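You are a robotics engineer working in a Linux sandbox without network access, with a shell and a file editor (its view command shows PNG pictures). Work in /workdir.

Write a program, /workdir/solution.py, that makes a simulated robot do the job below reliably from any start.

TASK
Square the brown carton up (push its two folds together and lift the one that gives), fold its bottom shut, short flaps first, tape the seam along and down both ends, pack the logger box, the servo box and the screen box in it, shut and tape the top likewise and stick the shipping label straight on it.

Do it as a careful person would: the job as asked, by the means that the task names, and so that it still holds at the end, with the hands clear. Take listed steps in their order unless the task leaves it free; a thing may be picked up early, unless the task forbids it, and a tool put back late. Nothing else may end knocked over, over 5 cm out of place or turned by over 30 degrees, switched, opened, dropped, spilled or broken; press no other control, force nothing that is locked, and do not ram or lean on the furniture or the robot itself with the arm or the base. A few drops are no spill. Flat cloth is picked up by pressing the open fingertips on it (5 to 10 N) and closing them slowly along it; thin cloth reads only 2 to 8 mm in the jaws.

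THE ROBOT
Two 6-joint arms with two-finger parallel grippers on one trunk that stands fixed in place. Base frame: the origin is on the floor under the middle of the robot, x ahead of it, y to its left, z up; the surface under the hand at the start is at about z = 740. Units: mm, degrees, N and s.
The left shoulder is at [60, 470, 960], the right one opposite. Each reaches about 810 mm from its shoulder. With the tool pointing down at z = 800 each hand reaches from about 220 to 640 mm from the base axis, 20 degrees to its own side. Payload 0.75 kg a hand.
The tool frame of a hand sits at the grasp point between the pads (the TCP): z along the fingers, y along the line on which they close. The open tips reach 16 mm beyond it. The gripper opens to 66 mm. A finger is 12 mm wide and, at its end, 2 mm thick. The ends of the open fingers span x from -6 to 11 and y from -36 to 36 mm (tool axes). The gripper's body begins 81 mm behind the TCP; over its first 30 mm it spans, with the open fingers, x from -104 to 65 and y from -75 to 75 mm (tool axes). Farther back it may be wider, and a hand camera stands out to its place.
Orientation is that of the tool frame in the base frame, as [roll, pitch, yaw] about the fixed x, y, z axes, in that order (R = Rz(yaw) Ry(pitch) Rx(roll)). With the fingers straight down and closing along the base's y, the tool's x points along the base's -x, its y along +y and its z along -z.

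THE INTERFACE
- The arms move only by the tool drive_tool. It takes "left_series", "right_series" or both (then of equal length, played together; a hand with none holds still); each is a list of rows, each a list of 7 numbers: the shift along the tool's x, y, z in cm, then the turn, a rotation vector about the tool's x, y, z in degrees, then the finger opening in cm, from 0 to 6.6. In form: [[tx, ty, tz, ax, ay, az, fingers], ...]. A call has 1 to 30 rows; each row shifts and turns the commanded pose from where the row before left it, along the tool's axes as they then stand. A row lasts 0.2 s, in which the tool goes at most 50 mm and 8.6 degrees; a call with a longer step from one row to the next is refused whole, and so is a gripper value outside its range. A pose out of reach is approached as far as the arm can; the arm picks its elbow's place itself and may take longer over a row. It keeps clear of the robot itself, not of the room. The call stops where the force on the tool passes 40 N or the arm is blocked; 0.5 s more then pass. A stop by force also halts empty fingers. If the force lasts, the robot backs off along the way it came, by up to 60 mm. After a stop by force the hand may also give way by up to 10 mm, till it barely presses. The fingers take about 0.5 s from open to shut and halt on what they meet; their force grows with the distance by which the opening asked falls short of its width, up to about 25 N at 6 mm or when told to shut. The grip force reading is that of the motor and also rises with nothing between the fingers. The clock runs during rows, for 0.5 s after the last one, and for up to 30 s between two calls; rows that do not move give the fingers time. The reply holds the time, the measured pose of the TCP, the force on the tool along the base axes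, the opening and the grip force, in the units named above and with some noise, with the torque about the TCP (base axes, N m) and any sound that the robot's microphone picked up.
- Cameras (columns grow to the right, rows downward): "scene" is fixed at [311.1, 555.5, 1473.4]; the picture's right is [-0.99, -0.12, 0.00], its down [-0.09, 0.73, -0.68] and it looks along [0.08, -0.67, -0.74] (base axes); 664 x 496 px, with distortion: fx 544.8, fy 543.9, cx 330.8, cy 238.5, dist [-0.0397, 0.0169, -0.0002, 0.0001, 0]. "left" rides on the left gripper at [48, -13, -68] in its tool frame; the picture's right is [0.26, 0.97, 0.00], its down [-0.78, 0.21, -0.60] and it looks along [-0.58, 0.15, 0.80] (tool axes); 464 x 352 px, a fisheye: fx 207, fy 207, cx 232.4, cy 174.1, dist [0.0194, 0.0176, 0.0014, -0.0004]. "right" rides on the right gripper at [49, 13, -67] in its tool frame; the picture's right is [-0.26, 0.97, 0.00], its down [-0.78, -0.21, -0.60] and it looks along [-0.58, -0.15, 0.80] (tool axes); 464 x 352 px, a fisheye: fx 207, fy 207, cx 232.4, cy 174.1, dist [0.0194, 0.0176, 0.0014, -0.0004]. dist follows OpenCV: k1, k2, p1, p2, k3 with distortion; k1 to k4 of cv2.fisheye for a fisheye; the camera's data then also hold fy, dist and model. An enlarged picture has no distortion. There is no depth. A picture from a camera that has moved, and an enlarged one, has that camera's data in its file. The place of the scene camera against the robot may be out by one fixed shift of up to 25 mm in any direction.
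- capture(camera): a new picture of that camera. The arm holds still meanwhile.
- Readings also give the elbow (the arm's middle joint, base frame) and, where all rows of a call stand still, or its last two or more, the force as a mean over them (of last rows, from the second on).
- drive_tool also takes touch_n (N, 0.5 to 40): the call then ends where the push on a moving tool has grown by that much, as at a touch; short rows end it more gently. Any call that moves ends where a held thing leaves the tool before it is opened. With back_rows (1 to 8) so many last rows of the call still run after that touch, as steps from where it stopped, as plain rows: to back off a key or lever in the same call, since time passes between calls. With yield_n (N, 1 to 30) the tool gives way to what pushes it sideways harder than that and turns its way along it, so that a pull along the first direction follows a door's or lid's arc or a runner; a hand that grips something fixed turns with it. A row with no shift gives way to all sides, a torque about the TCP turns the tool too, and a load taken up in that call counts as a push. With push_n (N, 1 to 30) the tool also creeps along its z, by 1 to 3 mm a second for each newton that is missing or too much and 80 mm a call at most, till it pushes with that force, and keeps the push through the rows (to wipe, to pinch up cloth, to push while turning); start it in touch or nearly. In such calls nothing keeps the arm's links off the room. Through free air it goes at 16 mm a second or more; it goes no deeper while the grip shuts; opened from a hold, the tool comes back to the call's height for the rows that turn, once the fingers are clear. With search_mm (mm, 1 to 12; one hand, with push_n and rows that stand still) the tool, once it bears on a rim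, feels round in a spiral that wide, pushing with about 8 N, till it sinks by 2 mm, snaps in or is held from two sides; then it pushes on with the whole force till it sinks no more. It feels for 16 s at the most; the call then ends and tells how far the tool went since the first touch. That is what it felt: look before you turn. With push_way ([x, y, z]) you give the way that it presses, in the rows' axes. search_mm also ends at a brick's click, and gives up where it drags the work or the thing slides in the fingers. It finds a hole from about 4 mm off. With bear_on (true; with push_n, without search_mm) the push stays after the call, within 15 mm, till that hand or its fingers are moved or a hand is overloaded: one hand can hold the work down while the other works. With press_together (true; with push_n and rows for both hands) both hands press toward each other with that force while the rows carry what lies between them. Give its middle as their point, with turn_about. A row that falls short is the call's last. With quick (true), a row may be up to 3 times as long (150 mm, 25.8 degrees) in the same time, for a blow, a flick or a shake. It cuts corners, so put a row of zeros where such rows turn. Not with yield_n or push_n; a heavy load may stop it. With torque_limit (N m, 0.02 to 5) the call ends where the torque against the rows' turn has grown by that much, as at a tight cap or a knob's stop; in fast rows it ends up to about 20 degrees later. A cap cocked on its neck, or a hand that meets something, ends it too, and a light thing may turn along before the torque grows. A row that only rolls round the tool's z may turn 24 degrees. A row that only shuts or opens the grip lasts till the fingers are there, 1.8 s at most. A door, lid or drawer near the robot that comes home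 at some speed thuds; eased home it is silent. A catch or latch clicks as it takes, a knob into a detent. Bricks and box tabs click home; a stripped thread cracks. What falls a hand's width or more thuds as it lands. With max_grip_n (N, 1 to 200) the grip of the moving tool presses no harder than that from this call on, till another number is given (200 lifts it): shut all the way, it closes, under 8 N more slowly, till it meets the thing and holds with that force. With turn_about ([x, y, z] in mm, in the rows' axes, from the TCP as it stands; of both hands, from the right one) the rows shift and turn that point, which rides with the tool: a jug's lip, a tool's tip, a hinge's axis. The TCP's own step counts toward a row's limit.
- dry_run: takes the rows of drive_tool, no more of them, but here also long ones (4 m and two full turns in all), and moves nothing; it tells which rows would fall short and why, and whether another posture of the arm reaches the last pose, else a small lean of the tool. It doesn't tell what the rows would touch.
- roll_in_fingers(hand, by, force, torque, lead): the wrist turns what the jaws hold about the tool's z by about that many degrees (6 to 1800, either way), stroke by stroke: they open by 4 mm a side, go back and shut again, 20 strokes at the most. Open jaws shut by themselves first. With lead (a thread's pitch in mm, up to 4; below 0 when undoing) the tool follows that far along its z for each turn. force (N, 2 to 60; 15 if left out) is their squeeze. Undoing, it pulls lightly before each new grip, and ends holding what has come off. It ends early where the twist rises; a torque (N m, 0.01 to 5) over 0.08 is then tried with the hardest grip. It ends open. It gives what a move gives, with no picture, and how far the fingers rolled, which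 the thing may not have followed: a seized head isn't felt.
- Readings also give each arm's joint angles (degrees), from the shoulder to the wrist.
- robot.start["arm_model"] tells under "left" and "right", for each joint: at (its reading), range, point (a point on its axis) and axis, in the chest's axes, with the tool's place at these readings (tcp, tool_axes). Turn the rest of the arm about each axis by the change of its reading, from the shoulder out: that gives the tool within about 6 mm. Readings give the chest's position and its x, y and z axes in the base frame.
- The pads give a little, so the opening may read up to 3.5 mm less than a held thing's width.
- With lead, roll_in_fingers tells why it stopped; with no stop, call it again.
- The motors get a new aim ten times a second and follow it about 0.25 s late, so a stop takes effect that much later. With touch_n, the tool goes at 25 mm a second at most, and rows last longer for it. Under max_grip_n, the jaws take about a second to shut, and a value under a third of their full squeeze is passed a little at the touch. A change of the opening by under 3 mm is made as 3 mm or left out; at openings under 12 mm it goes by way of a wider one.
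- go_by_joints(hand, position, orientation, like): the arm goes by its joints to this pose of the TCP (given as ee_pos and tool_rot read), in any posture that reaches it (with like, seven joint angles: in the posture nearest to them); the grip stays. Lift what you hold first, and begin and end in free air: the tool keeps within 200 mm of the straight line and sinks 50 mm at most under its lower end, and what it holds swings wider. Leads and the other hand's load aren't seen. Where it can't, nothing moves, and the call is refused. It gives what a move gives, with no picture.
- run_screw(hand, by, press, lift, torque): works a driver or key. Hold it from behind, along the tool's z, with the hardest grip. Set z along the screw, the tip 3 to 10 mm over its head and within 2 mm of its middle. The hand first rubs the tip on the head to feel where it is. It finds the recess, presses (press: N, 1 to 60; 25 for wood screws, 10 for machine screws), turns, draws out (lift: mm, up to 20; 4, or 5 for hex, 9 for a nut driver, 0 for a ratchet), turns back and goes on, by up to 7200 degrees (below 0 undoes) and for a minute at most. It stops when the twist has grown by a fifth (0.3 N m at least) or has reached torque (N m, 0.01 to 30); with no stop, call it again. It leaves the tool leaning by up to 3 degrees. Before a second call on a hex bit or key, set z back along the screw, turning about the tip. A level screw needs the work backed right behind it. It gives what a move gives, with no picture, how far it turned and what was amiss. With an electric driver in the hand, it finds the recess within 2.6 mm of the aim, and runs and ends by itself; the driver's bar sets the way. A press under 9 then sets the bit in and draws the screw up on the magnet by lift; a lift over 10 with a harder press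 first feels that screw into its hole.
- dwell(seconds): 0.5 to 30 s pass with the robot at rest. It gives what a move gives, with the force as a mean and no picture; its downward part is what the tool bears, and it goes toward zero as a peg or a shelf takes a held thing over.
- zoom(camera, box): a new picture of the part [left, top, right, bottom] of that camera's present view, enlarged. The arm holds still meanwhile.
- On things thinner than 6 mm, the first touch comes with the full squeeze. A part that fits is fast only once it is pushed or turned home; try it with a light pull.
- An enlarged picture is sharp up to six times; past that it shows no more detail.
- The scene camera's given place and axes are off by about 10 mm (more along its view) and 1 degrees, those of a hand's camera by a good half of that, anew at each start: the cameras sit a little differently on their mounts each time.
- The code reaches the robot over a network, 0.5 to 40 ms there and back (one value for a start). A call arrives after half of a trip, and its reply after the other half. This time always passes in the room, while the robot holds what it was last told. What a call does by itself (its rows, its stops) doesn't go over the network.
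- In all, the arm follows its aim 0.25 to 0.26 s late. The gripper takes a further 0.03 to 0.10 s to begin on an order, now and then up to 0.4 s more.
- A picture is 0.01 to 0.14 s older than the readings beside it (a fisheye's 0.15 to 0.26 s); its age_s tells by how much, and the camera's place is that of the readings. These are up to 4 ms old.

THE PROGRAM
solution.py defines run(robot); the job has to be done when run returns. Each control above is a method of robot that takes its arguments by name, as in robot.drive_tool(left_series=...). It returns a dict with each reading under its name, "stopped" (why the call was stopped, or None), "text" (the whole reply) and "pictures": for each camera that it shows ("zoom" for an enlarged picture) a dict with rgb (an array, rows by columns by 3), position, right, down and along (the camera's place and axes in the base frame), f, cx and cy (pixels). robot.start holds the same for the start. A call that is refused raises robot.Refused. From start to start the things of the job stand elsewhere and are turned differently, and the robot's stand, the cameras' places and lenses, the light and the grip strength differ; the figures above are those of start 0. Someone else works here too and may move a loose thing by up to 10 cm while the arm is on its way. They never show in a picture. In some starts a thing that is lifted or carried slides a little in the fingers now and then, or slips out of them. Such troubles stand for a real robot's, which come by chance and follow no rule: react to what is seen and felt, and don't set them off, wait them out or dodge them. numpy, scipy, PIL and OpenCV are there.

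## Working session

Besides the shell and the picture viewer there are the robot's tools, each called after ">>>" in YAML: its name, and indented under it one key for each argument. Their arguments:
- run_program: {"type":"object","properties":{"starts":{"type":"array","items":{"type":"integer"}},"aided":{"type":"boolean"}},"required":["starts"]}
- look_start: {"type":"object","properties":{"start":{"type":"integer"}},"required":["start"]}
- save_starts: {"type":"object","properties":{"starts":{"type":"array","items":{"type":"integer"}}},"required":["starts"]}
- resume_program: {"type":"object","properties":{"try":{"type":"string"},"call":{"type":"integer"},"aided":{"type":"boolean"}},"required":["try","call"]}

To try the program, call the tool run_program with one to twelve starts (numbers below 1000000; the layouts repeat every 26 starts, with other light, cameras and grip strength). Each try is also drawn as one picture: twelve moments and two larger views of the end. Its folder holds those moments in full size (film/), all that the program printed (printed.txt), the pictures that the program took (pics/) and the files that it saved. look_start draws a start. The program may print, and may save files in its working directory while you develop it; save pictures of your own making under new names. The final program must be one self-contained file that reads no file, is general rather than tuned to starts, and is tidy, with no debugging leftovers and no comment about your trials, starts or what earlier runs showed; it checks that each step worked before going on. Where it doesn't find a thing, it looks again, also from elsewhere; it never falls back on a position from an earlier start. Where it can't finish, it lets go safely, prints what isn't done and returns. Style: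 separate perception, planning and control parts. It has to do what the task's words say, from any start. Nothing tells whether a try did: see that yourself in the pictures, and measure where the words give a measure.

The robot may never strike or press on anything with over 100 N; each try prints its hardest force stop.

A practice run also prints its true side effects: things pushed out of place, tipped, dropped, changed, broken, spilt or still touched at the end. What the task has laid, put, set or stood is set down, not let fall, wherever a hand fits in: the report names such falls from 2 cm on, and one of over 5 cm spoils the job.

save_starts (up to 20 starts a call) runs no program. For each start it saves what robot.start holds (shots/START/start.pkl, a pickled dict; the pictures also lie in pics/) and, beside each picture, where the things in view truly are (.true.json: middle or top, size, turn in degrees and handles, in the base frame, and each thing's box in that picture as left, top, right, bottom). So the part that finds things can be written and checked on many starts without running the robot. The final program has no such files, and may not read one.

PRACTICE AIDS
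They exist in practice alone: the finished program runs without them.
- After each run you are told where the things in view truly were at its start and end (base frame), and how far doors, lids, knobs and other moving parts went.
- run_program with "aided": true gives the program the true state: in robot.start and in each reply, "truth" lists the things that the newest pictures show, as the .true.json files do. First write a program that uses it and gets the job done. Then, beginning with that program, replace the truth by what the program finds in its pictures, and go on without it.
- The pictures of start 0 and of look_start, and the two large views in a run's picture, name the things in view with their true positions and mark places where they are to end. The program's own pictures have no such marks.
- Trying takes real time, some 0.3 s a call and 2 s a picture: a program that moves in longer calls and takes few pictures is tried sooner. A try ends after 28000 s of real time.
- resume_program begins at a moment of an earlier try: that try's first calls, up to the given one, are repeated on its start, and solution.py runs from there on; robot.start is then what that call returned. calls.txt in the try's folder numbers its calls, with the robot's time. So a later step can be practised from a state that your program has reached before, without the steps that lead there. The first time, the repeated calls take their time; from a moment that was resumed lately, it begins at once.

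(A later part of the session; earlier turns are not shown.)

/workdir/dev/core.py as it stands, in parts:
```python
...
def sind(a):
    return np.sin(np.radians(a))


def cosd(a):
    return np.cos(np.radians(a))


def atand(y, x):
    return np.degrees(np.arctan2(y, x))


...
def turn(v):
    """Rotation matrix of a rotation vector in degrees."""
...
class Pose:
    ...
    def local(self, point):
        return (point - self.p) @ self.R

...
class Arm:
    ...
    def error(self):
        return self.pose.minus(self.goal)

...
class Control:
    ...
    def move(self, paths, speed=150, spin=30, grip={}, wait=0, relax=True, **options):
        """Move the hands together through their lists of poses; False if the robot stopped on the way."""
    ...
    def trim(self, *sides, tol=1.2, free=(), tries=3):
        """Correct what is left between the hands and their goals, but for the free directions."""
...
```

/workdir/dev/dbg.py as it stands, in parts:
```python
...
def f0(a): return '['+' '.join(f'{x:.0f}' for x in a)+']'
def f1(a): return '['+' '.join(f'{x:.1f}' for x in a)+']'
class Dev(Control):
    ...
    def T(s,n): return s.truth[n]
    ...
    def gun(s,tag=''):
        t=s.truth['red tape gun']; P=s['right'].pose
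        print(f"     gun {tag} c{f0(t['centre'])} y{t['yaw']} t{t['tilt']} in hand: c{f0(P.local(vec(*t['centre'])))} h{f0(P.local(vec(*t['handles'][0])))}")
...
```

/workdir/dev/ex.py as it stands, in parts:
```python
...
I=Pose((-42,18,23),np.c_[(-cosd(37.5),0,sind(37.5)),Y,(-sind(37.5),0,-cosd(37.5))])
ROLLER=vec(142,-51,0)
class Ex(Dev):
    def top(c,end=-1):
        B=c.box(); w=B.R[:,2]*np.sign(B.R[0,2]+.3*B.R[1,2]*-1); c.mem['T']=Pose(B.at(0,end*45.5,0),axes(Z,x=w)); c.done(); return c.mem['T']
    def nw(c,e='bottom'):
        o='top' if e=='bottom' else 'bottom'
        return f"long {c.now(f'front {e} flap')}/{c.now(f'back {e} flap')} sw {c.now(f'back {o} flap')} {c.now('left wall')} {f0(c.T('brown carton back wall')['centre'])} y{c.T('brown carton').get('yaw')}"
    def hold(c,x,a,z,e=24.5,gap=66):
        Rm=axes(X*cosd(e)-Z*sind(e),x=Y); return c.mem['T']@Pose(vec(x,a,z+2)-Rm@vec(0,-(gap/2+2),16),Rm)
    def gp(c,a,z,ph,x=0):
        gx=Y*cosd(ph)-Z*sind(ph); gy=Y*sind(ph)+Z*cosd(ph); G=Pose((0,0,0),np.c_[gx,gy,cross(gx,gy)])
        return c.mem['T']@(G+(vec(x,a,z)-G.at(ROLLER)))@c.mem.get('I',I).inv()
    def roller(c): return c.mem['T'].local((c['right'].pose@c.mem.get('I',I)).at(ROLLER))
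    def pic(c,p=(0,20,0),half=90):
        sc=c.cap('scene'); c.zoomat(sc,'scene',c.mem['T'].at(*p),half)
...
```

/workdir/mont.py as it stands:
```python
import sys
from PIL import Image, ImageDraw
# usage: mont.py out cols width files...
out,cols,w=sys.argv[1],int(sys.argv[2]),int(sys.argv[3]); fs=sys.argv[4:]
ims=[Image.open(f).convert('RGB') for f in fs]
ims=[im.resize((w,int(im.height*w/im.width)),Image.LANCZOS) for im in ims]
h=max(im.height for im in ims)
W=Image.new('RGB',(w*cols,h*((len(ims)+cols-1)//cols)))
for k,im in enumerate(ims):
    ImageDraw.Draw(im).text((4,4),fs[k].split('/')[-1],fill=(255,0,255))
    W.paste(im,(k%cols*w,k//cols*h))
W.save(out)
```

>>> resume_program:
  try: "063_start0"
  call: 208
  aided: true

```text
start 0: the program ran to its end; ended at 257 s after 10 calls; force stops 0; side effects: parcel is still touched; parcel back bottom is still touched; parcel gun is still touched; parcel front bottom is still touched; picture: runs/064_start0/film.png
truly, at the start (base frame, mm): brown carton middle [324.0, -44.0, 742.0], turned -94.0 degrees; logger box middle [542.0, 143.0, 760.0], turned -27.0 degrees; brown carton inside top [284.0, -41.0, 818.0], turned -94.0 degrees; servo box middle [605.0, -196.0, 757.0], turned 141.0 degrees; screen box middle [520.0, -31.0, 755.0], turned 75.0 degrees; shipping label middle [539.0, -321.0, 815.0], turned -87.0 degrees; brown carton back top flap middle [396.0, -200.0, 751.0], turned to 0.0 degrees (shut 90.0, open 0.0); brown carton back wall middle [312.0, -194.0, 751.0], turned to 178.0 degrees (shut 90.0, open 0.0); brown carton back bottom flap middle [229.0, -187.0, 751.0], turned to 0.0 degrees (shut 90.0, open 0.0); brown carton front top flap middle [407.0, -51.0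, 742.0], turned to 0.0 degrees (shut 90.0, open 0.0); label feeder middle [565.0, -320.0, 777.0], turned -87.0 degrees; brown carton left top flap middle [406.0, -15.0, 748.0], turned to 0.0 degrees (shut 90.0, open 0.0); brown carton left wall middle [327.0, -9.0, 748.0], turned to 2.0 degrees (shut 90.0, open 0.0); brown carton front bottom flap middle [240.0, -38.0, 742.0], turned to 0.0 degrees (shut 90.0, open 0.0); brown carton left bottom flap middle [247.0, -3.0, 748.0], turned to 0.0 degrees (shut 90.0, open 0.0); red tape gun middle [458.0, -501.0, 769.0], turned 3.0 degrees
truly, at the end (base frame, mm): brown carton middle [241.0, -43.0, 858.0], turned -128.0 degrees; logger box middle [542.0, 143.0, 760.0], turned -27.0 degrees; brown carton inside top [301.0, -90.0, 899.0], turned -128.0 degrees; servo box middle [605.0, -196.0, 757.0], turned 141.0 degrees; screen box middle [520.0, -31.0, 755.0], turned 75.0 degrees; shipping label middle [539.0, -321.0, 815.0], turned -87.0 degrees; brown carton back bottom flap middle [331.0, -114.0, 908.0], turned to 87.7 degrees (shut 90.0, open 0.0); red tape gun middle [382.0, 12.0, 1041.0], turned 52.0 degrees; brown carton right bottom flap middle [256.0, -148.0, 902.0], turned to 89.6 degrees (shut 90.0, open 0.0); brown carton back wall middle [362.0, -138.0, 861.0], turned to 90.4 degrees (shut 90.0, open 0.0); brown carton front bottom flap middle [270.0, -66.0, 907.0], turned to 86.1 degrees (shut 90.0, open 0.0); brown carton left bottom flap middle [346.0, -32.0, 902.0], turned to 89.5 degrees (shut 90.0, open 0.0); brown carton right wall middle [233.0, -179.0, 860.0], turned to 89.6 degrees (shut 90.0, open 0.0); brown carton back top flap middle [364.0, -140.0, 778.0], turned to -0.3 degrees (shut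 90.0, open 0.0); brown carton left wall middle [370.0, -3.0, 860.0], turned to 89.6 degrees (shut 90.0, open 0.0); brown carton right top flap middle [234.0, -181.0, 780.0], turned to -1.4 degrees (shut 90.0, open 0.0)
truly, parts that move: brown carton back top flap turns from 90 (shut) to 0 (open) degrees: 0 at the start, -0.3 to 0.3 on the way, -0.3 at the end; brown carton back wall turns from 90 (shut) to 0 (open) degrees: 178 at the start, 90.1 to 178 on the way, 90.4 at the end; brown carton back bottom flap turns from 90 (shut) to 0 (open) degrees: 0 at the start, 0 to 87.7 on the way, 87.7 at the end; brown carton front top flap turns from 90 (shut) to 0 (open) degrees: 0 at the start, 0 to 0 on the way, 0 at the end; brown carton left top flap turns from 90 (shut) to 0 (open) degrees: 0 at the start, 0 to 0 on the way, 0 at the end; brown carton left wall turns from 90 (shut) to 0 (open) degrees: 2 at the start, 2 to 89.9 on the way, 89.6 at the end; brown carton front bottom flap turns from 90 (shut) to 0 (open) degrees: 0 at the start, 0 to 86.1 on the way, 86.1 at the end; brown carton left bottom flap turns from 90 (shut) to 0 (open) degrees: 0 at the start, 0 to 89.5 on the way, 89.5 at the end
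resumed; match 0.15 call 216
119 long 86.0/87.7 sw -0.2 89.7 [362 -138 861] y-128.0 [-0.5 123.1 -44.4] [23 20 -0] [4 -5 13] [9.0 1.1 -0.4]
116 long 86.0/87.7 sw -0.2 89.7 [362 -138 861] y-128.0 [0.4 123.3 -43.8] [24 21 -1] [4 -4 12] [8.9 1.0 -0.4]
113 long 86.0/87.7 sw -0.2 89.7 [362 -138 861] y-128.0 [0.1 123.3 -43.7] [24 22 -1] [4 -4 13] [8.9 1.0 -0.4]
110 long 86.0/87.7 sw -0.2 89.7 [362 -138 861] y-128.0 [0.9 122.7 -42.6] [24 22 -2] [5 -5 12] [8.9 1.0 -0.4]
     gun  c[381 14 1015] y52.0 t89 in hand: c[-40 20 23] h[33 1 -34]
[223] >> heard: rip
-35 long 86.1/87.7 sw -0.3 89.7 [362 -138 861] y-128.0 [1.3 121.5 -29.2] [-4 -3 -10] [5 -4 12] [8.9 1.0 -0.4]
-20 long 86.1/87.7 sw -0.3 89.6 [362 -138 861] y-128.0 [2.1 121.1 -16.8] [-16 -13 -11] [4 -4 12] [8.9 1.0 -0.4]
     gun  c[382 12 1041] y52.0 t90 in hand: c[-41 21 23] h[34 2 -34]
```

```bash
cd /workdir && python mont.py tmp/m.png 2 664 runs/064_start0/pics/*zoom.png
```

```text
(no output)
```

View /workdir/tmp/m.png

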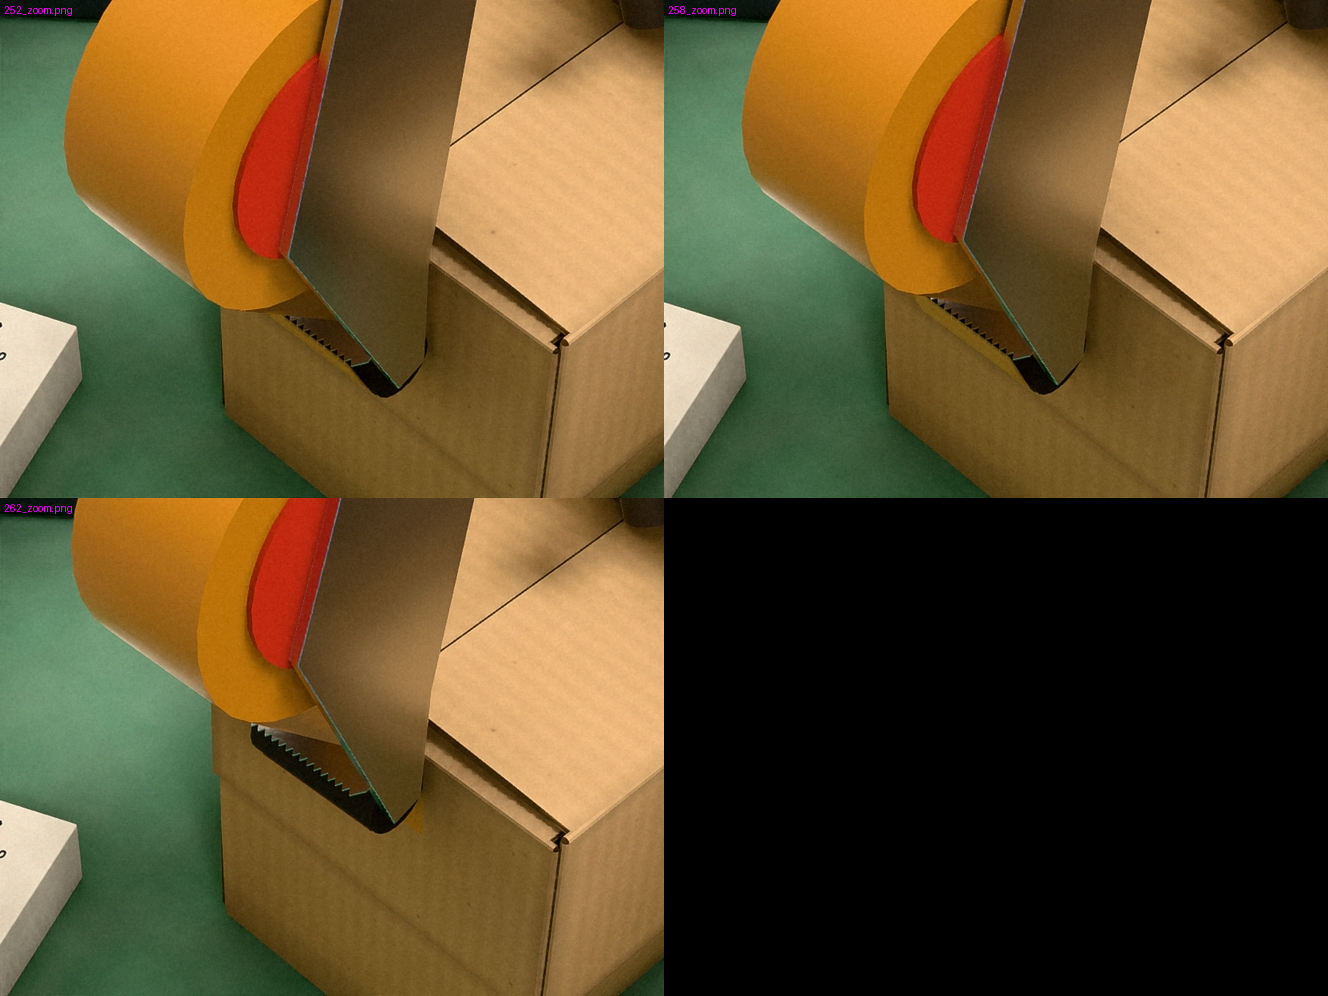

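```bash
cd /workdir
cat > solution.py <<'E'
import sys; sys.path.insert(0,'/workdir/dev')
from ex import *
def run(robot):
    c=Ex(robot,0); L,R=c['left'],c['right']; T=c.mem['T']
    st=lambda t:print(t,c.nw(),f1(c.roller()),f0(R.force),f0(L.force),f1(R.error[3:]))
    def roll(a,z,ph,n,f=8):
        R.push=(-T.R@vec(0,cosd(n),sind(n))*f,I.at(ROLLER)); c.move(dict(right=c.gp(a,z,ph)),speed=40,relax=False); st((a,z))
    roll(124,-5,76,0)
    for n in (30,60,90): roll(round(110+14*cosd(n)),round(1+13*sind(n)),76,n)
    roll(80,14,76,90); roll(50,14,76,90); c.pic((0,80,0),70)
    L.push=(0*Z,Z); L.fix[:]=0; L.goal=L.pose
    c.move(dict(left=L.goal+Z*25),speed=50); st('lift'); c.move(dict(left=c.hold(-60,-30,30)),speed=100); st('away')
    roll(10,14,65,90); roll(-30,14,55,90); T=c.top()
    c.move(dict(left=[c.hold(-60,70,30),c.hold(30,70,20)]),speed=100); c.trim('left')
    L.push=(-Z*10,vec(0,-43,0)); c.move(dict(left=c.hold(30,70,0)),speed=30,relax=False); st('held')
    roll(-70,14,45,90); roll(-108,14,40,90); c.pic((0,-30,0),90)
    for n in (120,150,180): roll(round(-110+14*cosd(n)),round(1+13*sind(n)),38,n)
    for z in (-20,-45,-68): roll(-124,z,38,180)
    c.pic((0,-60,0),90); c.gun()
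    for ph in (44,50,56,62): roll(-124,-68,ph,180)
    c.pic((0,-60,0),90); c.gun()
E
```

```text
(no output)
```

>>> resume_program:
  try: "064_start0"
  call: 218
  aided: true

```text
start 0: the program ran to its end; ended at 295 s after 36 calls; force stops 0; side effects: parcel gun is still touched; parcel back bottom is still touched; parcel front bottom is still touched; picture: runs/065_start0/film.png
truly, at the start (base frame, mm): brown carton middle [324.0, -44.0, 742.0], turned -94.0 degrees; logger box middle [542.0, 143.0, 760.0], turned -27.0 degrees; brown carton inside top [284.0, -41.0, 818.0], turned -94.0 degrees; servo box middle [605.0, -196.0, 757.0], turned 141.0 degrees; screen box middle [520.0, -31.0, 755.0], turned 75.0 degrees; shipping label middle [539.0, -321.0, 815.0], turned -87.0 degrees; brown carton back top flap middle [396.0, -200.0, 751.0], turned to 0.0 degrees (shut 90.0, open 0.0); brown carton back wall middle [312.0, -194.0, 751.0], turned to 178.0 degrees (shut 90.0, open 0.0); brown carton back bottom flap middle [229.0, -187.0, 751.0], turned to 0.0 degrees (shut 90.0, open 0.0); brown carton front top flap middle [407.0, -51.0, 742.0], turned to 0.0 degrees (shut 90.0, open 0.0); label feeder middle [565.0, -320.0, 777.0], turned -87.0 degrees; brown carton left top flap middle [406.0, -15.0, 748.0], turned to 0.0 degrees (shut 90.0, open 0.0); brown carton left wall middle [327.0, -9.0, 748.0], turned to 2.0 degrees (shut 90.0, open 0.0); brown carton front bottom flap middle [240.0, -38.0, 742.0], turned to 0.0 degrees (shut 90.0, open 0.0); brown carton left bottom flap middle [247.0, -3.0, 748.0], turned to 0.0 degrees (shut 90.0, open 0.0); red tape gun middle [458.0, -501.0, 769.0], turned 3.0 degrees
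truly, at the end (base frame, mm): brown carton middle [261.0, -46.0, 861.0], turned -125.0 degrees; logger box middle [542.0, 143.0, 760.0], turned -27.0 degrees; brown carton inside top [324.0, -90.0, 901.0], turned -125.0 degrees; servo box middle [605.0, -196.0, 757.0], turned 141.0 degrees; screen box middle [520.0, -31.0, 755.0], turned 75.0 degrees; shipping label middle [539.0, -321.0, 815.0], turned -87.0 degrees; brown carton left bottom flap middle [366.0, -31.0, 903.0], turned to 89.6 degrees (shut 90.0, open 0.0); red tape gun middle [228.0, -217.0, 1007.0], turned 17.0 degrees; brown carton back bottom flap middle [355.0, -114.0, 908.0], turned to 87.7 degrees (shut 90.0, open 0.0); brown carton left wall middle [388.0, 0.0, 861.0], turned to 89.6 degrees (shut 90.0, open 0.0); brown carton front bottom flap middle [292.0, -68.0, 908.0], turned to 87.7 degrees (shut 90.0, open 0.0); brown carton back wall middle [386.0, -136.0, 861.0], turned to 90.4 degrees (shut 90.0, open 0.0); brown carton right bottom flap middle [281.0, -151.0, 903.0], turned to 89.6 degrees (shut 90.0, open 0.0); brown carton left top flap middle [388.0, 0.0, 781.0], turned to 1.3 degrees (shut 90.0, open 0.0); brown carton right wall middle [259.0, -182.0, 861.0], turned to 89.6 degrees (shut 90.0, open 0.0); brown carton front top flap middle [266.0, -50.0, 777.0], turned to 9.2 degrees (shut 90.0, open 0.0)
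truly, parts that move: brown carton back top flap turns from 90 (shut) to 0 (open) degrees: 0 at the start, -0.3 to 4.1 on the way, 4.1 at the end; brown carton back wall turns from 90 (shut) to 0 (open) degrees: 178 at the start, 90.3 to 178 on the way, 90.4 at the end; brown carton back bottom flap turns from 90 (shut) to 0 (open) degrees: 0 at the start, 0 to 87.7 on the way, 87.7 at the end; brown carton front top flap turns from 90 (shut) to 0 (open) degrees: 0 at the start, 0 to 18 on the way, 9.2 at the end; brown carton left top flap turns from 90 (shut) to 0 (open) degrees: 0 at the start, 0 to 1.3 on the way, 1.3 at the end; brown carton left wall turns from 90 (shut) to 0 (open) degrees: 2 at the start, 2 to 89.7 on the way, 89.6 at the end; brown carton front bottom flap turns from 90 (shut) to 0 (open) degrees: 0 at the start, 0 to 87.7 on the way, 87.7 at the end; brown carton left bottom flap turns from 90 (shut) to 0 (open) degrees: 0 at the start, 0 to 89.6 on the way, 89.6 at the end
-0.3 89.6 [362 -138 861] y-128.0 [1.8 83.2 16.0] [16 13 6] [4 -4 13] [0.5 -0.5 -0.2]
[232] >> heard: rip
(50, 14) long 86.2/87.7 sw -0.3 89.6 [362 -138 861] y-128.0 [1.3 52.8 15.4] [15 11 5] [4 -2 12] [0.5 -0.5 0.0]
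lift long 86.2/87.7 sw 1.4 89.6 [365 -140 861] y-128.0 [3.1 52.9 16.2] [14 11 5] [-1 2 1] [0.6 -0.6 -0.2]
away long 86.2/87.7 sw 1.5 89.6 [365 -140 861] y-128.0 [3.2 52.7 16.3] [13 10 4] [1 4 -1] [0.6 -0.6 -0.2]
[237] >> heard: rip, rip
(10, 14) long 86.2/87.7 sw 1.8 89.6 [365 -141 861] y-128.0 [2.7 10.4 15.1] [12 7 4] [1 4 -1] [0.0 -0.2 -0.5]
[238] >> heard: rip
(-30, 14) long 86.2/87.7 sw 1.8 89.6 [367 -142 861] y-128.0 [3.0 -31.4 14.4] [10 5 1] [-0 3 -1] [-0.4 0.1 -0.6]
     box [307 -94 860] u[-0.61, -0.79, -0.0] v[0.01, -0.0, -1.0] th90 bot(f,r,b,l) 86 - 88 90 top 14 -1 2 1 res 0.8
held long 86.2/87.7 sw 4.0 89.6 [371 -144 861] y-127.0 [-3.5 -31.6 14.5] [8 3 2] [-0 0 14] [-0.1 0.1 -0.7]
[245] >> heard: rip
(-70, 14) long 86.2/87.7 sw 4.1 89.6 [371 -144 861] y-127.0 [-2.2 -74.6 13.2] [8 5 1] [0 0 14] [-0.4 1.1 -0.2]
[246] >> heard: snap, rip
(-108, 14) long 86.3/87.7 sw 4.1 89.6 [371 -144 861] y-127.0 [-3.6 -116.1 10.9] [6 2 2] [-0 1 13] [-1.0 2.2 -0.4]
(-117, 12) long 86.3/87.7 sw 4.1 89.6 [371 -144 861] y-127.0 [-0.8 -123.5 9.0] [8 4 -1] [-1 0 13] [-1.0 2.1 -0.8]
(-122, 7) long 86.3/87.7 sw 4.1 89.6 [371 -144 861] y-127.0 [-1.0 -121.5 11.8] [8 2 -2] [0 1 14] [0.4 0.1 -0.2]
(-124, 1) long 86.3/87.7 sw 4.1 89.6 [371 -144 861] y-127.0 [2.4 -117.6 12.8] [2 0 1] [-0 0 13] [1.3 -1.7 -0.0]
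(-124, -20) long 87.7/87.7 sw 4.1 89.6 [371 -144 861] y-127.0 [-13.1 -115.0 6.9] [-18 -17 24] [1 -1 12] [3.7 -2.8 2.7]
(-124, -45) long 87.7/87.7 sw 4.1 89.6 [386 -136 861] y-125.0 [-5.0 -107.3 -16.6] [-2 1 4] [2 2 14] [4.1 -5.3 2.5]
(-124, -68) long 87.7/87.7 sw 4.1 89.6 [386 -136 861] y-125.0 [4.3 -114.8 -54.8] [1 -1 1] [2 1 13] [1.8 -1.9 -0.2]
     gun  c[192 -270 983] y28.0 t79 in hand: c[-42 20 5] h[47 3 -22]
(-124, -68) long 87.7/87.7 sw 4.1 89.6 [386 -136 861] y-125.0 [2.6 -112.2 -54.4] [-4 -2 -9] [2 2 12] [2.2 -2.4 -0.2]
(-124, -68) long 87.7/87.7 sw 4.1 89.6 [386 -136 861] y-125.0 [3.2 -109.5 -53.5] [-8 -3 -6] [2 2 13] [2.3 -2.5 0.1]
[259] >> heard: snap
(-124, -68) long 87.7/87.7 sw 4.1 89.6 [386 -136 861] y-125.0 [1.9 -108.5 -54.0] [-8 -4 -6] [3 1 13] [2.6 -2.9 0.4]
(-124, -68) long 87.7/87.7 sw 4.1 89.6 [386 -136 861] y-125.0 [1.0 -112.1 -57.5] [-9 -5 -6] [2 1 11] [2.0 -1.9 0.1]
     gun  c[228 -217 1007] y17.0 t73 in hand: c[-41 20 6] h[49 4 -23]
```

```bash
cd /workdir && head -20 runs/065_start0/printed.txt | cut -c1-150; python mont.py tmp/m.png 3 600 runs/065_start0/pics/*zoom.png $(ls runs/065_start0/pics/*scene.png | tail -1)
```

```text
resumed; match 0.13 call 226
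[227] >> heard: rip
(124, -5) long 86.1/87.7 sw -0.3 89.6 [362 -138 861] y-128.0 [-1.9 116.0 -8.1] [-19 -16 -12] [4 -4 13] [-1.4 1.4 -0.6]
(122, 7) long 86.1/87.7 sw -0.3 89.6 [362 -138 861] y-128.0 [-0.6 113.8 1.6] [-18 -15 -12] [4 -3 12] [-1.7 1.4 -0.5]
(117, 12) long 86.1/87.7 sw -0.3 89.6 [362 -138 861] y-128.0 [-0.4 113.5 4.3] [24 22 4] [4 -3 12] [-1.4 1.2 -0.8]
(110, 14) long 86.1/87.7 sw -0.3 89.6 [362 -138 861] y-128.0 [2.3 112.6 5.2] [26 22 4] [5 -3 12] [-0.3 -0.2 0.2]
[231] >> heard: rip
(80, 14) long 86.2/87.7 sw -0.3 89.6 [362 -138 861] y-128.0 [1.8 83.2 16.0] [16 13 6] [4 -4 13] [0.5 -0.5 -0.2]
[232] >> heard: rip
(50, 14) long 86.2/87.7 sw -0.3 89.6 [362 -138 861] y-128.0 [1.3 52.8 15.4] [15 11 5] [4 -2 12] [0.5 -0.5 0.0]
lift long 86.2/87.7 sw 1.4 89.6 [365 -140 861] y-128.0 [3.1 52.9 16.2] [14 11 5] [-1 2 1] [0.6 -0.6 -0.2]
away long 86.2/87.7 sw 1.5 89.6 [365 -140 861] y-128.0 [3.2 52.7 16.3] [13 10 4] [1 4 -1] [0.6 -0.6 -0.2]
[237] >> heard: rip, rip
(10, 14) long 86.2/87.7 sw 1.8 89.6 [365 -141 861] y-128.0 [2.7 10.4 15.1] [12 7 4] [1 4 -1] [0.0 -0.2 -0.5]
[238] >> heard: rip
(-30, 14) long 86.2/87.7 sw 1.8 89.6 [367 -142 861] y-128.0 [3.0 -31.4 14.4] [10 5 1] [-0 3 -1] [-0.4 0.1 -0.6]
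     box [307 -94 860] u[-0.61, -0.79, -0.0] v[0.01, -0.0, -1.0] th90 bot(f,r,b,l) 86 - 88 90 top 14 -1 2 1 res 0.8
held long 86.2/87.7 sw 4.0 89.6 [371 -144 861] y-127.0 [-3.5 -31.6 14.5] [8 3 2] [-0 0 14] [-0.1 0.1 -0.7]
[245] >> heard: rip
(-70, 14) long 86.2/87.7 sw 4.1 89.6 [371 -144 861] y-127.0 [-2.2 -74.6 13.2] [8 5 1] [0 0 14] [-0.4 1.1 -0.2]
```

View /workdir/tmp/m.png

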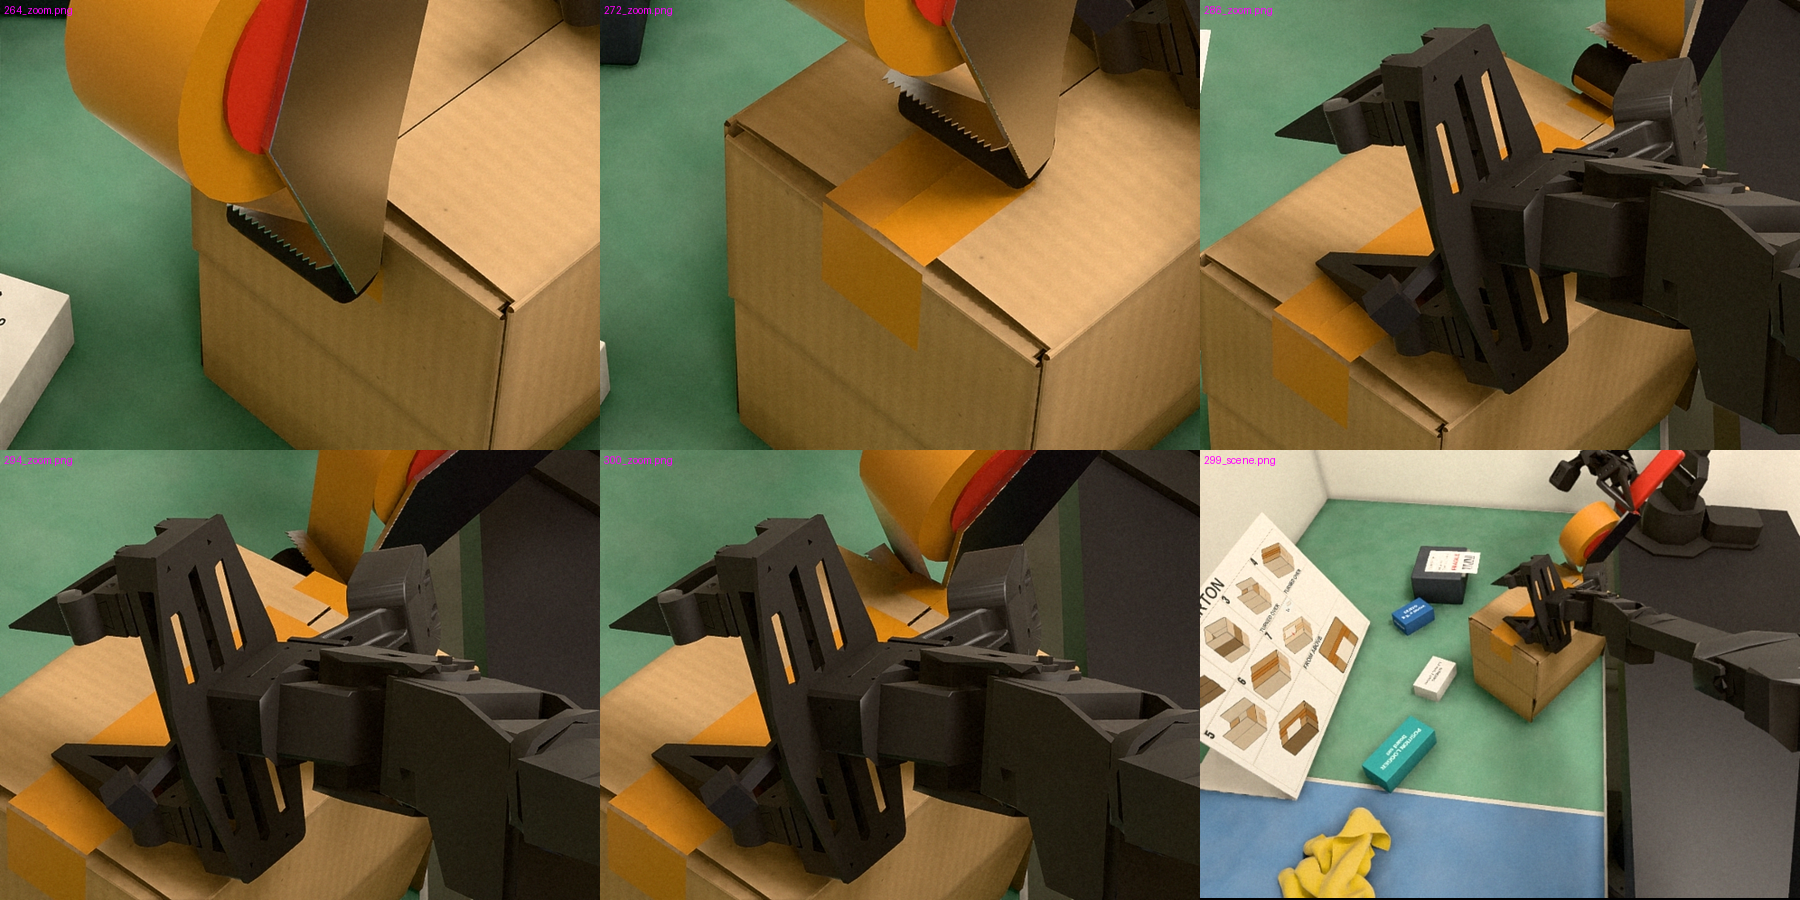

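```bash
cd /workdir && cat >> dev/ex.py <<'E'
    def inhand(c):
        t=c.truth['red tape gun']; P=c['right'].pose; p=P.local(vec(*t['centre'])); d=P.local(vec(*t['handles'][0]))-p
        pv=atand(-d[2],d[0]); ip=atand(-d[1],np.hypot(d[0],d[2]))-10.5
        J=Pose(p,turn(Y*(pv-37.5))@I.R@turn(Z*ip)); G=c.mem['T'].inv()@P@J
        return J,f"pv{pv:.0f} ip{ip:.1f} roller{f0(G.at(ROLLER))} ph{atand(-G.R[2,0],G.R[1,0]):.0f} ax{np.round(np.degrees(G.R[1:,2])).tolist()}"
E
grep -n "" runs/065_start0/calls.txt | sed -n '219,245p' | cut -d: -f2 | tr '\n' ';'
cat > solution.py <<'E'
import sys; sys.path.insert(0,'/workdir/dev')
from ex import *
def run(robot):
    c=Ex(robot,0); L,R=c['left'],c['right']; T=c.top()
    st=lambda t:print(t,f0(c.T('brown carton back wall')['centre']),f0(c.roller()),f0(R.force),f1(R.error[3:]),c.inhand()[1])
    def roll(a,z,ph,n,f=8):
        R.push=(-T.R@vec(0,cosd(n),sind(n))*f,I.at(ROLLER)); c.move(dict(right=c.gp(a,z,ph)),speed=40,relax=False); st((a,z))
    st('now')
    for a,ph in ((-40,52),(-50,50),(-60,47),(-70,45),(-80,44),(-90,42),(-100,41)): roll(a,14,ph,90)
    c.pic((0,-70,0),60)
E
```

```text
219 258.6 s drive_tool;220 259.5 s drive_tool;221 260.2 s drive_tool;222 260.9 s drive_tool;223 262.2 s drive_tool;224 263.5 s drive_tool;225 263.5 s capture;226 263.6 s zoom;227 265.3 s drive_tool;228 267.4 s drive_tool;229 269.9 s drive_tool;230 272.4 s drive_tool;231 272.4 s capture;232 275.6 s drive_tool;233 276.7 s drive_tool;234 277.9 s drive_tool;235 279.0 s drive_tool;236 280.3 s drive_tool;237 282.6 s drive_tool;238 284.5 s drive_tool;239 284.5 s capture;240 284.5 s zoom;241 285.5 s drive_tool;242 286.2 s drive_tool;243 286.9 s drive_tool;244 288.0 s drive_tool;245 289.3 s drive_tool;
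```

>>> resume_program:
  try: "065_start0"
  call: 236
  aided: true

```text
start 0: the program ran to its end; ended at 288 s after 10 calls; force stops 0; side effects: parcel gun is still touched; parcel front bottom is still touched; picture: runs/066_start0/film.png
truly, at the start (base frame, mm): brown carton middle [324.0, -44.0, 742.0], turned -94.0 degrees; logger box middle [542.0, 143.0, 760.0], turned -27.0 degrees; brown carton inside top [284.0, -41.0, 818.0], turned -94.0 degrees; servo box middle [605.0, -196.0, 757.0], turned 141.0 degrees; screen box middle [520.0, -31.0, 755.0], turned 75.0 degrees; shipping label middle [539.0, -321.0, 815.0], turned -87.0 degrees; brown carton back top flap middle [396.0, -200.0, 751.0], turned to 0.0 degrees (shut 90.0, open 0.0); brown carton back wall middle [312.0, -194.0, 751.0], turned to 178.0 degrees (shut 90.0, open 0.0); brown carton back bottom flap middle [229.0, -187.0, 751.0], turned to 0.0 degrees (shut 90.0, open 0.0); brown carton front top flap middle [407.0, -51.0, 742.0], turned to 0.0 degrees (shut 90.0, open 0.0); label feeder middle [565.0, -320.0, 777.0], turned -87.0 degrees; brown carton left top flap middle [406.0, -15.0, 748.0], turned to 0.0 degrees (shut 90.0, open 0.0); brown carton left wall middle [327.0, -9.0, 748.0], turned to 2.0 degrees (shut 90.0, open 0.0); brown carton front bottom flap middle [240.0, -38.0, 742.0], turned to 0.0 degrees (shut 90.0, open 0.0); brown carton left bottom flap middle [247.0, -3.0, 748.0], turned to 0.0 degrees (shut 90.0, open 0.0); red tape gun middle [458.0, -501.0, 769.0], turned 3.0 degrees
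truly, at the end (base frame, mm): brown carton middle [250.0, -50.0, 860.0], turned -127.0 degrees; logger box middle [542.0, 143.0, 760.0], turned -27.0 degrees; brown carton inside top [311.0, -97.0, 901.0], turned -127.0 degrees; servo box middle [605.0, -196.0, 757.0], turned 141.0 degrees; screen box middle [520.0, -31.0, 755.0], turned 75.0 degrees; shipping label middle [539.0, -321.0, 815.0], turned -87.0 degrees; brown carton left bottom flap middle [355.0, -38.0, 903.0], turned to 89.5 degrees (shut 90.0, open 0.0); red tape gun middle [205.0, -237.0, 1056.0], turned 51.0 degrees; brown carton back bottom flap middle [341.0, -121.0, 908.0], turned to 87.7 degrees (shut 90.0, open 0.0); brown carton left wall middle [378.0, -8.0, 861.0], turned to 89.6 degrees (shut 90.0, open 0.0); brown carton front bottom flap middle [280.0, -73.0, 909.0], turned to 86.3 degrees (shut 90.0, open 0.0); brown carton back wall middle [371.0, -144.0, 861.0], turned to 90.4 degrees (shut 90.0, open 0.0); brown carton right bottom flap middle [266.0, -156.0, 903.0], turned to 89.5 degrees (shut 90.0, open 0.0); brown carton left top flap middle [378.0, -9.0, 781.0], turned to 1.3 degrees (shut 90.0, open 0.0); brown carton right wall middle [243.0, -186.0, 861.0], turned to 89.6 degrees (shut 90.0, open 0.0); brown carton front top flap middle [255.0, -55.0, 777.0], turned to 10.2 degrees (shut 90.0, open 0.0)
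truly, parts that move: brown carton back top flap turns from 90 (shut) to 0 (open) degrees: 0 at the start, 0 to 0 on the way, 0 at the end; brown carton back wall turns from 90 (shut) to 0 (open) degrees: 178 at the start, 90.4 to 178 on the way, 90.4 at the end; brown carton back bottom flap turns from 90 (shut) to 0 (open) degrees: 0 at the start, 0 to 87.7 on the way, 87.7 at the end; brown carton front top flap turns from 90 (shut) to 0 (open) degrees: 0 at the start, 0 to 18 on the way, 10.2 at the end; brown carton left top flap turns from 90 (shut) to 0 (open) degrees: 0 at the start, 0 to 1.3 on the way, 1.3 at the end; brown carton left wall turns from 90 (shut) to 0 (open) degrees: 2 at the start, 2 to 89.6 on the way, 89.6 at the end; brown carton front bottom flap turns from 90 (shut) to 0 (open) degrees: 0 at the start, 0 to 86.3 on the way, 86.3 at the end; brown carton left bottom flap turns from 90 (shut) to 0 (open) degrees: 0 at the start, 0 to 89.5 on the way, 89.5 at the end
resumed; match 0.13 call 244
     box [310 -97 861] u[-0.61, -0.8, -0.0] v[0.0, -0.0, -1.0] th90 bot(f,r,b,l) 86 - 88 90 top 10 -1 - 1 res 0.8
now [371 -144 861] [-8 -32 14] [8 3 2] [-0.1 0.1 -0.7] pv35 ip1.1 roller[-3 -28 18] ph54 ax[-3.0, 2.0]
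(-40, 14) [371 -144 861] [-3 -44 14] [10 6 1] [-0.6 1.0 -0.0] pv36 ip1.0 roller[3 -40 19] ph52 ax[-1.0, 1.0]
(-50, 14) [371 -144 861] [-2 -54 14] [8 6 1] [-0.4 0.8 -0.0] pv35 ip0.9 roller[5 -51 19] ph50 ax[-1.0, 1.0]
(-60, 14) [371 -144 861] [-3 -65 14] [8 5 1] [-0.5 1.0 -0.2] pv35 ip1.4 roller[4 -60 19] ph47 ax[-2.0, 1.0]
(-70, 14) [371 -144 861] [-4 -74 13] [9 4 1] [-0.5 1.2 0.1] pv35 ip1.7 roller[3 -69 19] ph44 ax[-1.0, 1.0]
(-80, 14) [371 -144 861] [-4 -86 13] [8 4 1] [-0.7 1.3 0.0] pv36 ip1.2 roller[2 -81 18] ph44 ax[-1.0, 1.0]
(-90, 14) [371 -144 861] [-3 -94 13] [8 3 0] [-0.4 1.3 -0.1] pv36 ip0.9 roller[3 -91 18] ph42 ax[-1.0, 0.0]
(-100, 14) [371 -144 861] [-3 -106 13] [7 4 2] [-0.7 1.5 0.2] pv35 ip1.0 roller[5 -103 18] ph41 ax[-2.0, 1.0]
```

```bash
cd /workdir && python mont.py tmp/m.png 2 664 runs/066_start0/pics/*zoom.png runs/065_start0/pics/286_zoom.png
```

```text
(no output)
```

View /workdir/tmp/m.png

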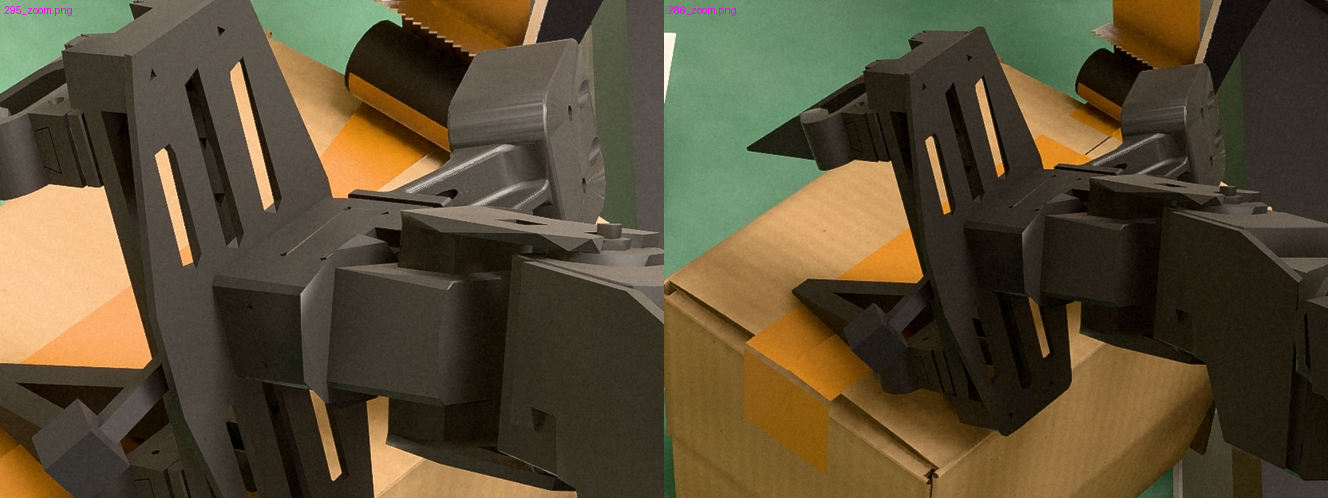

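```bash
cd /workdir && cat > solution.py <<'E'
import sys; sys.path.insert(0,'/workdir/dev')
from ex import *
def run(robot):
    c=Ex(robot,0); L,R=c['left'],c['right']; T=c.top(); c.mem['I']=I+vec(0,2,0)
    st=lambda t:print(t,f0(c.roller()),f0(R.force),c.inhand()[1])
    def roll(a,z,ph,f=0,sp=40):
        R.push=(-Z*f,I.at(ROLLER)); c.move(dict(right=c.gp(a,z,ph)),speed=sp,relax=False); return 'snap' in c.reply['text']
    roll(-30,17,52,12); st('pressed'); roll(-30,24,52); st('lifted')
    for a in range(-35,-101,-5):
        if roll(a,24,52): break
    st(('along',a)); c.pic((0,-50,0),60)
    for ph in (52,30,70):
        roll(-40,30,ph); roll(-40,17,ph,12); roll(-65,17,ph,12); st('laid')
        for z in range(22,120,5):
            if roll(-65,z,ph): break
        st(('up',ph,z))
    c.pic((0,-50,0),60)
E
```

```text
(no output)
```

>>> resume_program:
  try: "065_start0"
  call: 236
  aided: true

```text
start 0: the program ran to its end; ended at 345 s after 81 calls; force stops 0; side effects: parcel gun is still touched; parcel front bottom is still touched; picture: runs/067_start0/film.png
truly, at the start (base frame, mm): brown carton middle [324.0, -44.0, 742.0], turned -94.0 degrees; logger box middle [542.0, 143.0, 760.0], turned -27.0 degrees; brown carton inside top [284.0, -41.0, 818.0], turned -94.0 degrees; servo box middle [605.0, -196.0, 757.0], turned 141.0 degrees; screen box middle [520.0, -31.0, 755.0], turned 75.0 degrees; shipping label middle [539.0, -321.0, 815.0], turned -87.0 degrees; brown carton back top flap middle [396.0, -200.0, 751.0], turned to 0.0 degrees (shut 90.0, open 0.0); brown carton back wall middle [312.0, -194.0, 751.0], turned to 178.0 degrees (shut 90.0, open 0.0); brown carton back bottom flap middle [229.0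, -187.0, 751.0], turned to 0.0 degrees (shut 90.0, open 0.0); brown carton front top flap middle [407.0, -51.0, 742.0], turned to 0.0 degrees (shut 90.0, open 0.0); label feeder middle [565.0, -320.0, 777.0], turned -87.0 degrees; brown carton left top flap middle [406.0, -15.0, 748.0], turned to 0.0 degrees (shut 90.0, open 0.0); brown carton left wall middle [327.0, -9.0, 748.0], turned to 2.0 degrees (shut 90.0, open 0.0); brown carton front bottom flap middle [240.0, -38.0, 742.0], turned to 0.0 degrees (shut 90.0, open 0.0); brown carton left bottom flap middle [247.0, -3.0, 748.0], turned to 0.0 degrees (shut 90.0, open 0.0); red tape gun middle [458.0, -501.0, 769.0], turned 3.0 degrees
truly, at the end (base frame, mm): brown carton middle [249.0, -50.0, 860.0], turned -127.0 degrees; logger box middle [542.0, 143.0, 760.0], turned -27.0 degrees; servo box middle [605.0, -196.0, 757.0], turned 141.0 degrees; screen box middle [520.0, -31.0, 755.0], turned 75.0 degrees; shipping label middle [539.0, -321.0, 815.0], turned -87.0 degrees; brown carton left bottom flap middle [354.0, -38.0, 903.0], turned to 89.5 degrees (shut 90.0, open 0.0); red tape gun middle [272.0, -149.0, 1162.0], turned 50.0 degrees; brown carton back bottom flap middle [340.0, -120.0, 908.0], turned to 87.6 degrees (shut 90.0, open 0.0); brown carton left wall middle [378.0, -8.0, 861.0], turned to 89.6 degrees (shut 90.0, open 0.0); brown carton front bottom flap middle [279.0, -73.0, 908.0], turned to 87.2 degrees (shut 90.0, open 0.0); brown carton back wall middle [371.0, -144.0, 861.0], turned to 90.4 degrees (shut 90.0, open 0.0); brown carton left top flap middle [378.0, -9.0, 781.0], turned to 1.3 degrees (shut 90.0, open 0.0); brown carton right wall middle [243.0, -186.0, 861.0],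 turned to 89.6 degrees (shut 90.0, open 0.0); brown carton front top flap middle [255.0, -55.0, 777.0], turned to 10.4 degrees (shut 90.0, open 0.0); brown carton right top flap middle [242.0, -187.0, 781.0], turned to -1.3 degrees (shut 90.0, open 0.0); label feeder middle [565.0, -320.0, 777.0], turned -87.0 degrees
truly, parts that move: brown carton back top flap turns from 90 (shut) to 0 (open) degrees: 0 at the start, 0 to 0 on the way, 0 at the end; brown carton back wall turns from 90 (shut) to 0 (open) degrees: 178 at the start, 90.4 to 178 on the way, 90.4 at the end; brown carton back bottom flap turns from 90 (shut) to 0 (open) degrees: 0 at the start, 0 to 87.7 on the way, 87.6 at the end; brown carton front top flap turns from 90 (shut) to 0 (open) degrees: 0 at the start, 0 to 10.5 on the way, 10.4 at the end; brown carton left top flap turns from 90 (shut) to 0 (open) degrees: 0 at the start, 0 to 1.3 on the way, 1.3 at the end; brown carton left wall turns from 90 (shut) to 0 (open) degrees: 2 at the start, 2 to 89.6 on the way, 89.6 at the end; brown carton front bottom flap turns from 90 (shut) to 0 (open) degrees: 0 at the start, 0 to 87.2 on the way, 87.2 at the end; brown carton left bottom flap turns from 90 (shut) to 0 (open) degrees: 0 at the start, 0 to 89.5 on the way, 89.5 at the end
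resumed; match 0.0 call 245
     box [310 -97 861] u[-0.61, -0.8, -0.0] v[0.0, -0.0, -1.0] th90 bot(f,r,b,l) 86 - 88 90 top 10 -1 - 1 res 0.8
pressed [-3 -35 15] [10 6 2] pv36 ip1.0 roller[2 -33 17] ph52 ax[-1.0, 0.0]
lifted [-1 -34 25] [2 3 -11] pv36 ip0.6 roller[4 -32 28] ph52 ax[-1.0, 1.0]
('along', -100) [-4 -101 28] [8 5 -2] pv36 ip0.6 roller[0 -101 30] ph52 ax[-1.0, 0.0]
[266] >> heard: rip
[267] >> heard: rip
laid [-2 -72 15] [8 6 2] pv36 ip0.6 roller[2 -70 17] ph53 ax[-1.0, 1.0]
[284] >> heard: snap
('up', 52, 102) [-2 -65 107] [-5 -2 -10] pv37 ip0.8 roller[1 -64 109] ph51 ax[-1.0, 0.0]
[286] >> heard: rip
[287] >> heard: rip
laid [-3 -71 12] [9 3 1] pv36 ip1.7 roller[2 -68 17] ph30 ax[-1.0, -0.0]
[304] >> heard: snap
('up', 30, 102) [-1 -66 105] [1 0 -11] pv36 ip1.0 roller[3 -65 107] ph30 ax[-1.0, -0.0]
[306] >> heard: rip
[307] >> heard: rip
laid [-1 -68 15] [10 7 3] pv37 ip0.4 roller[1 -67 17] ph70 ax[-0.0, 1.0]
[324] >> heard: snap
('up', 70, 102) [-0 -64 103] [-10 -6 -12] pv36 ip0.5 roller[3 -63 105] ph70 ax[-1.0, 1.0]
```

```bash
cd /workdir && python mont.py tmp/m.png 2 664 runs/067_start0/pics/*zoom.png
```

```text
(no output)
```

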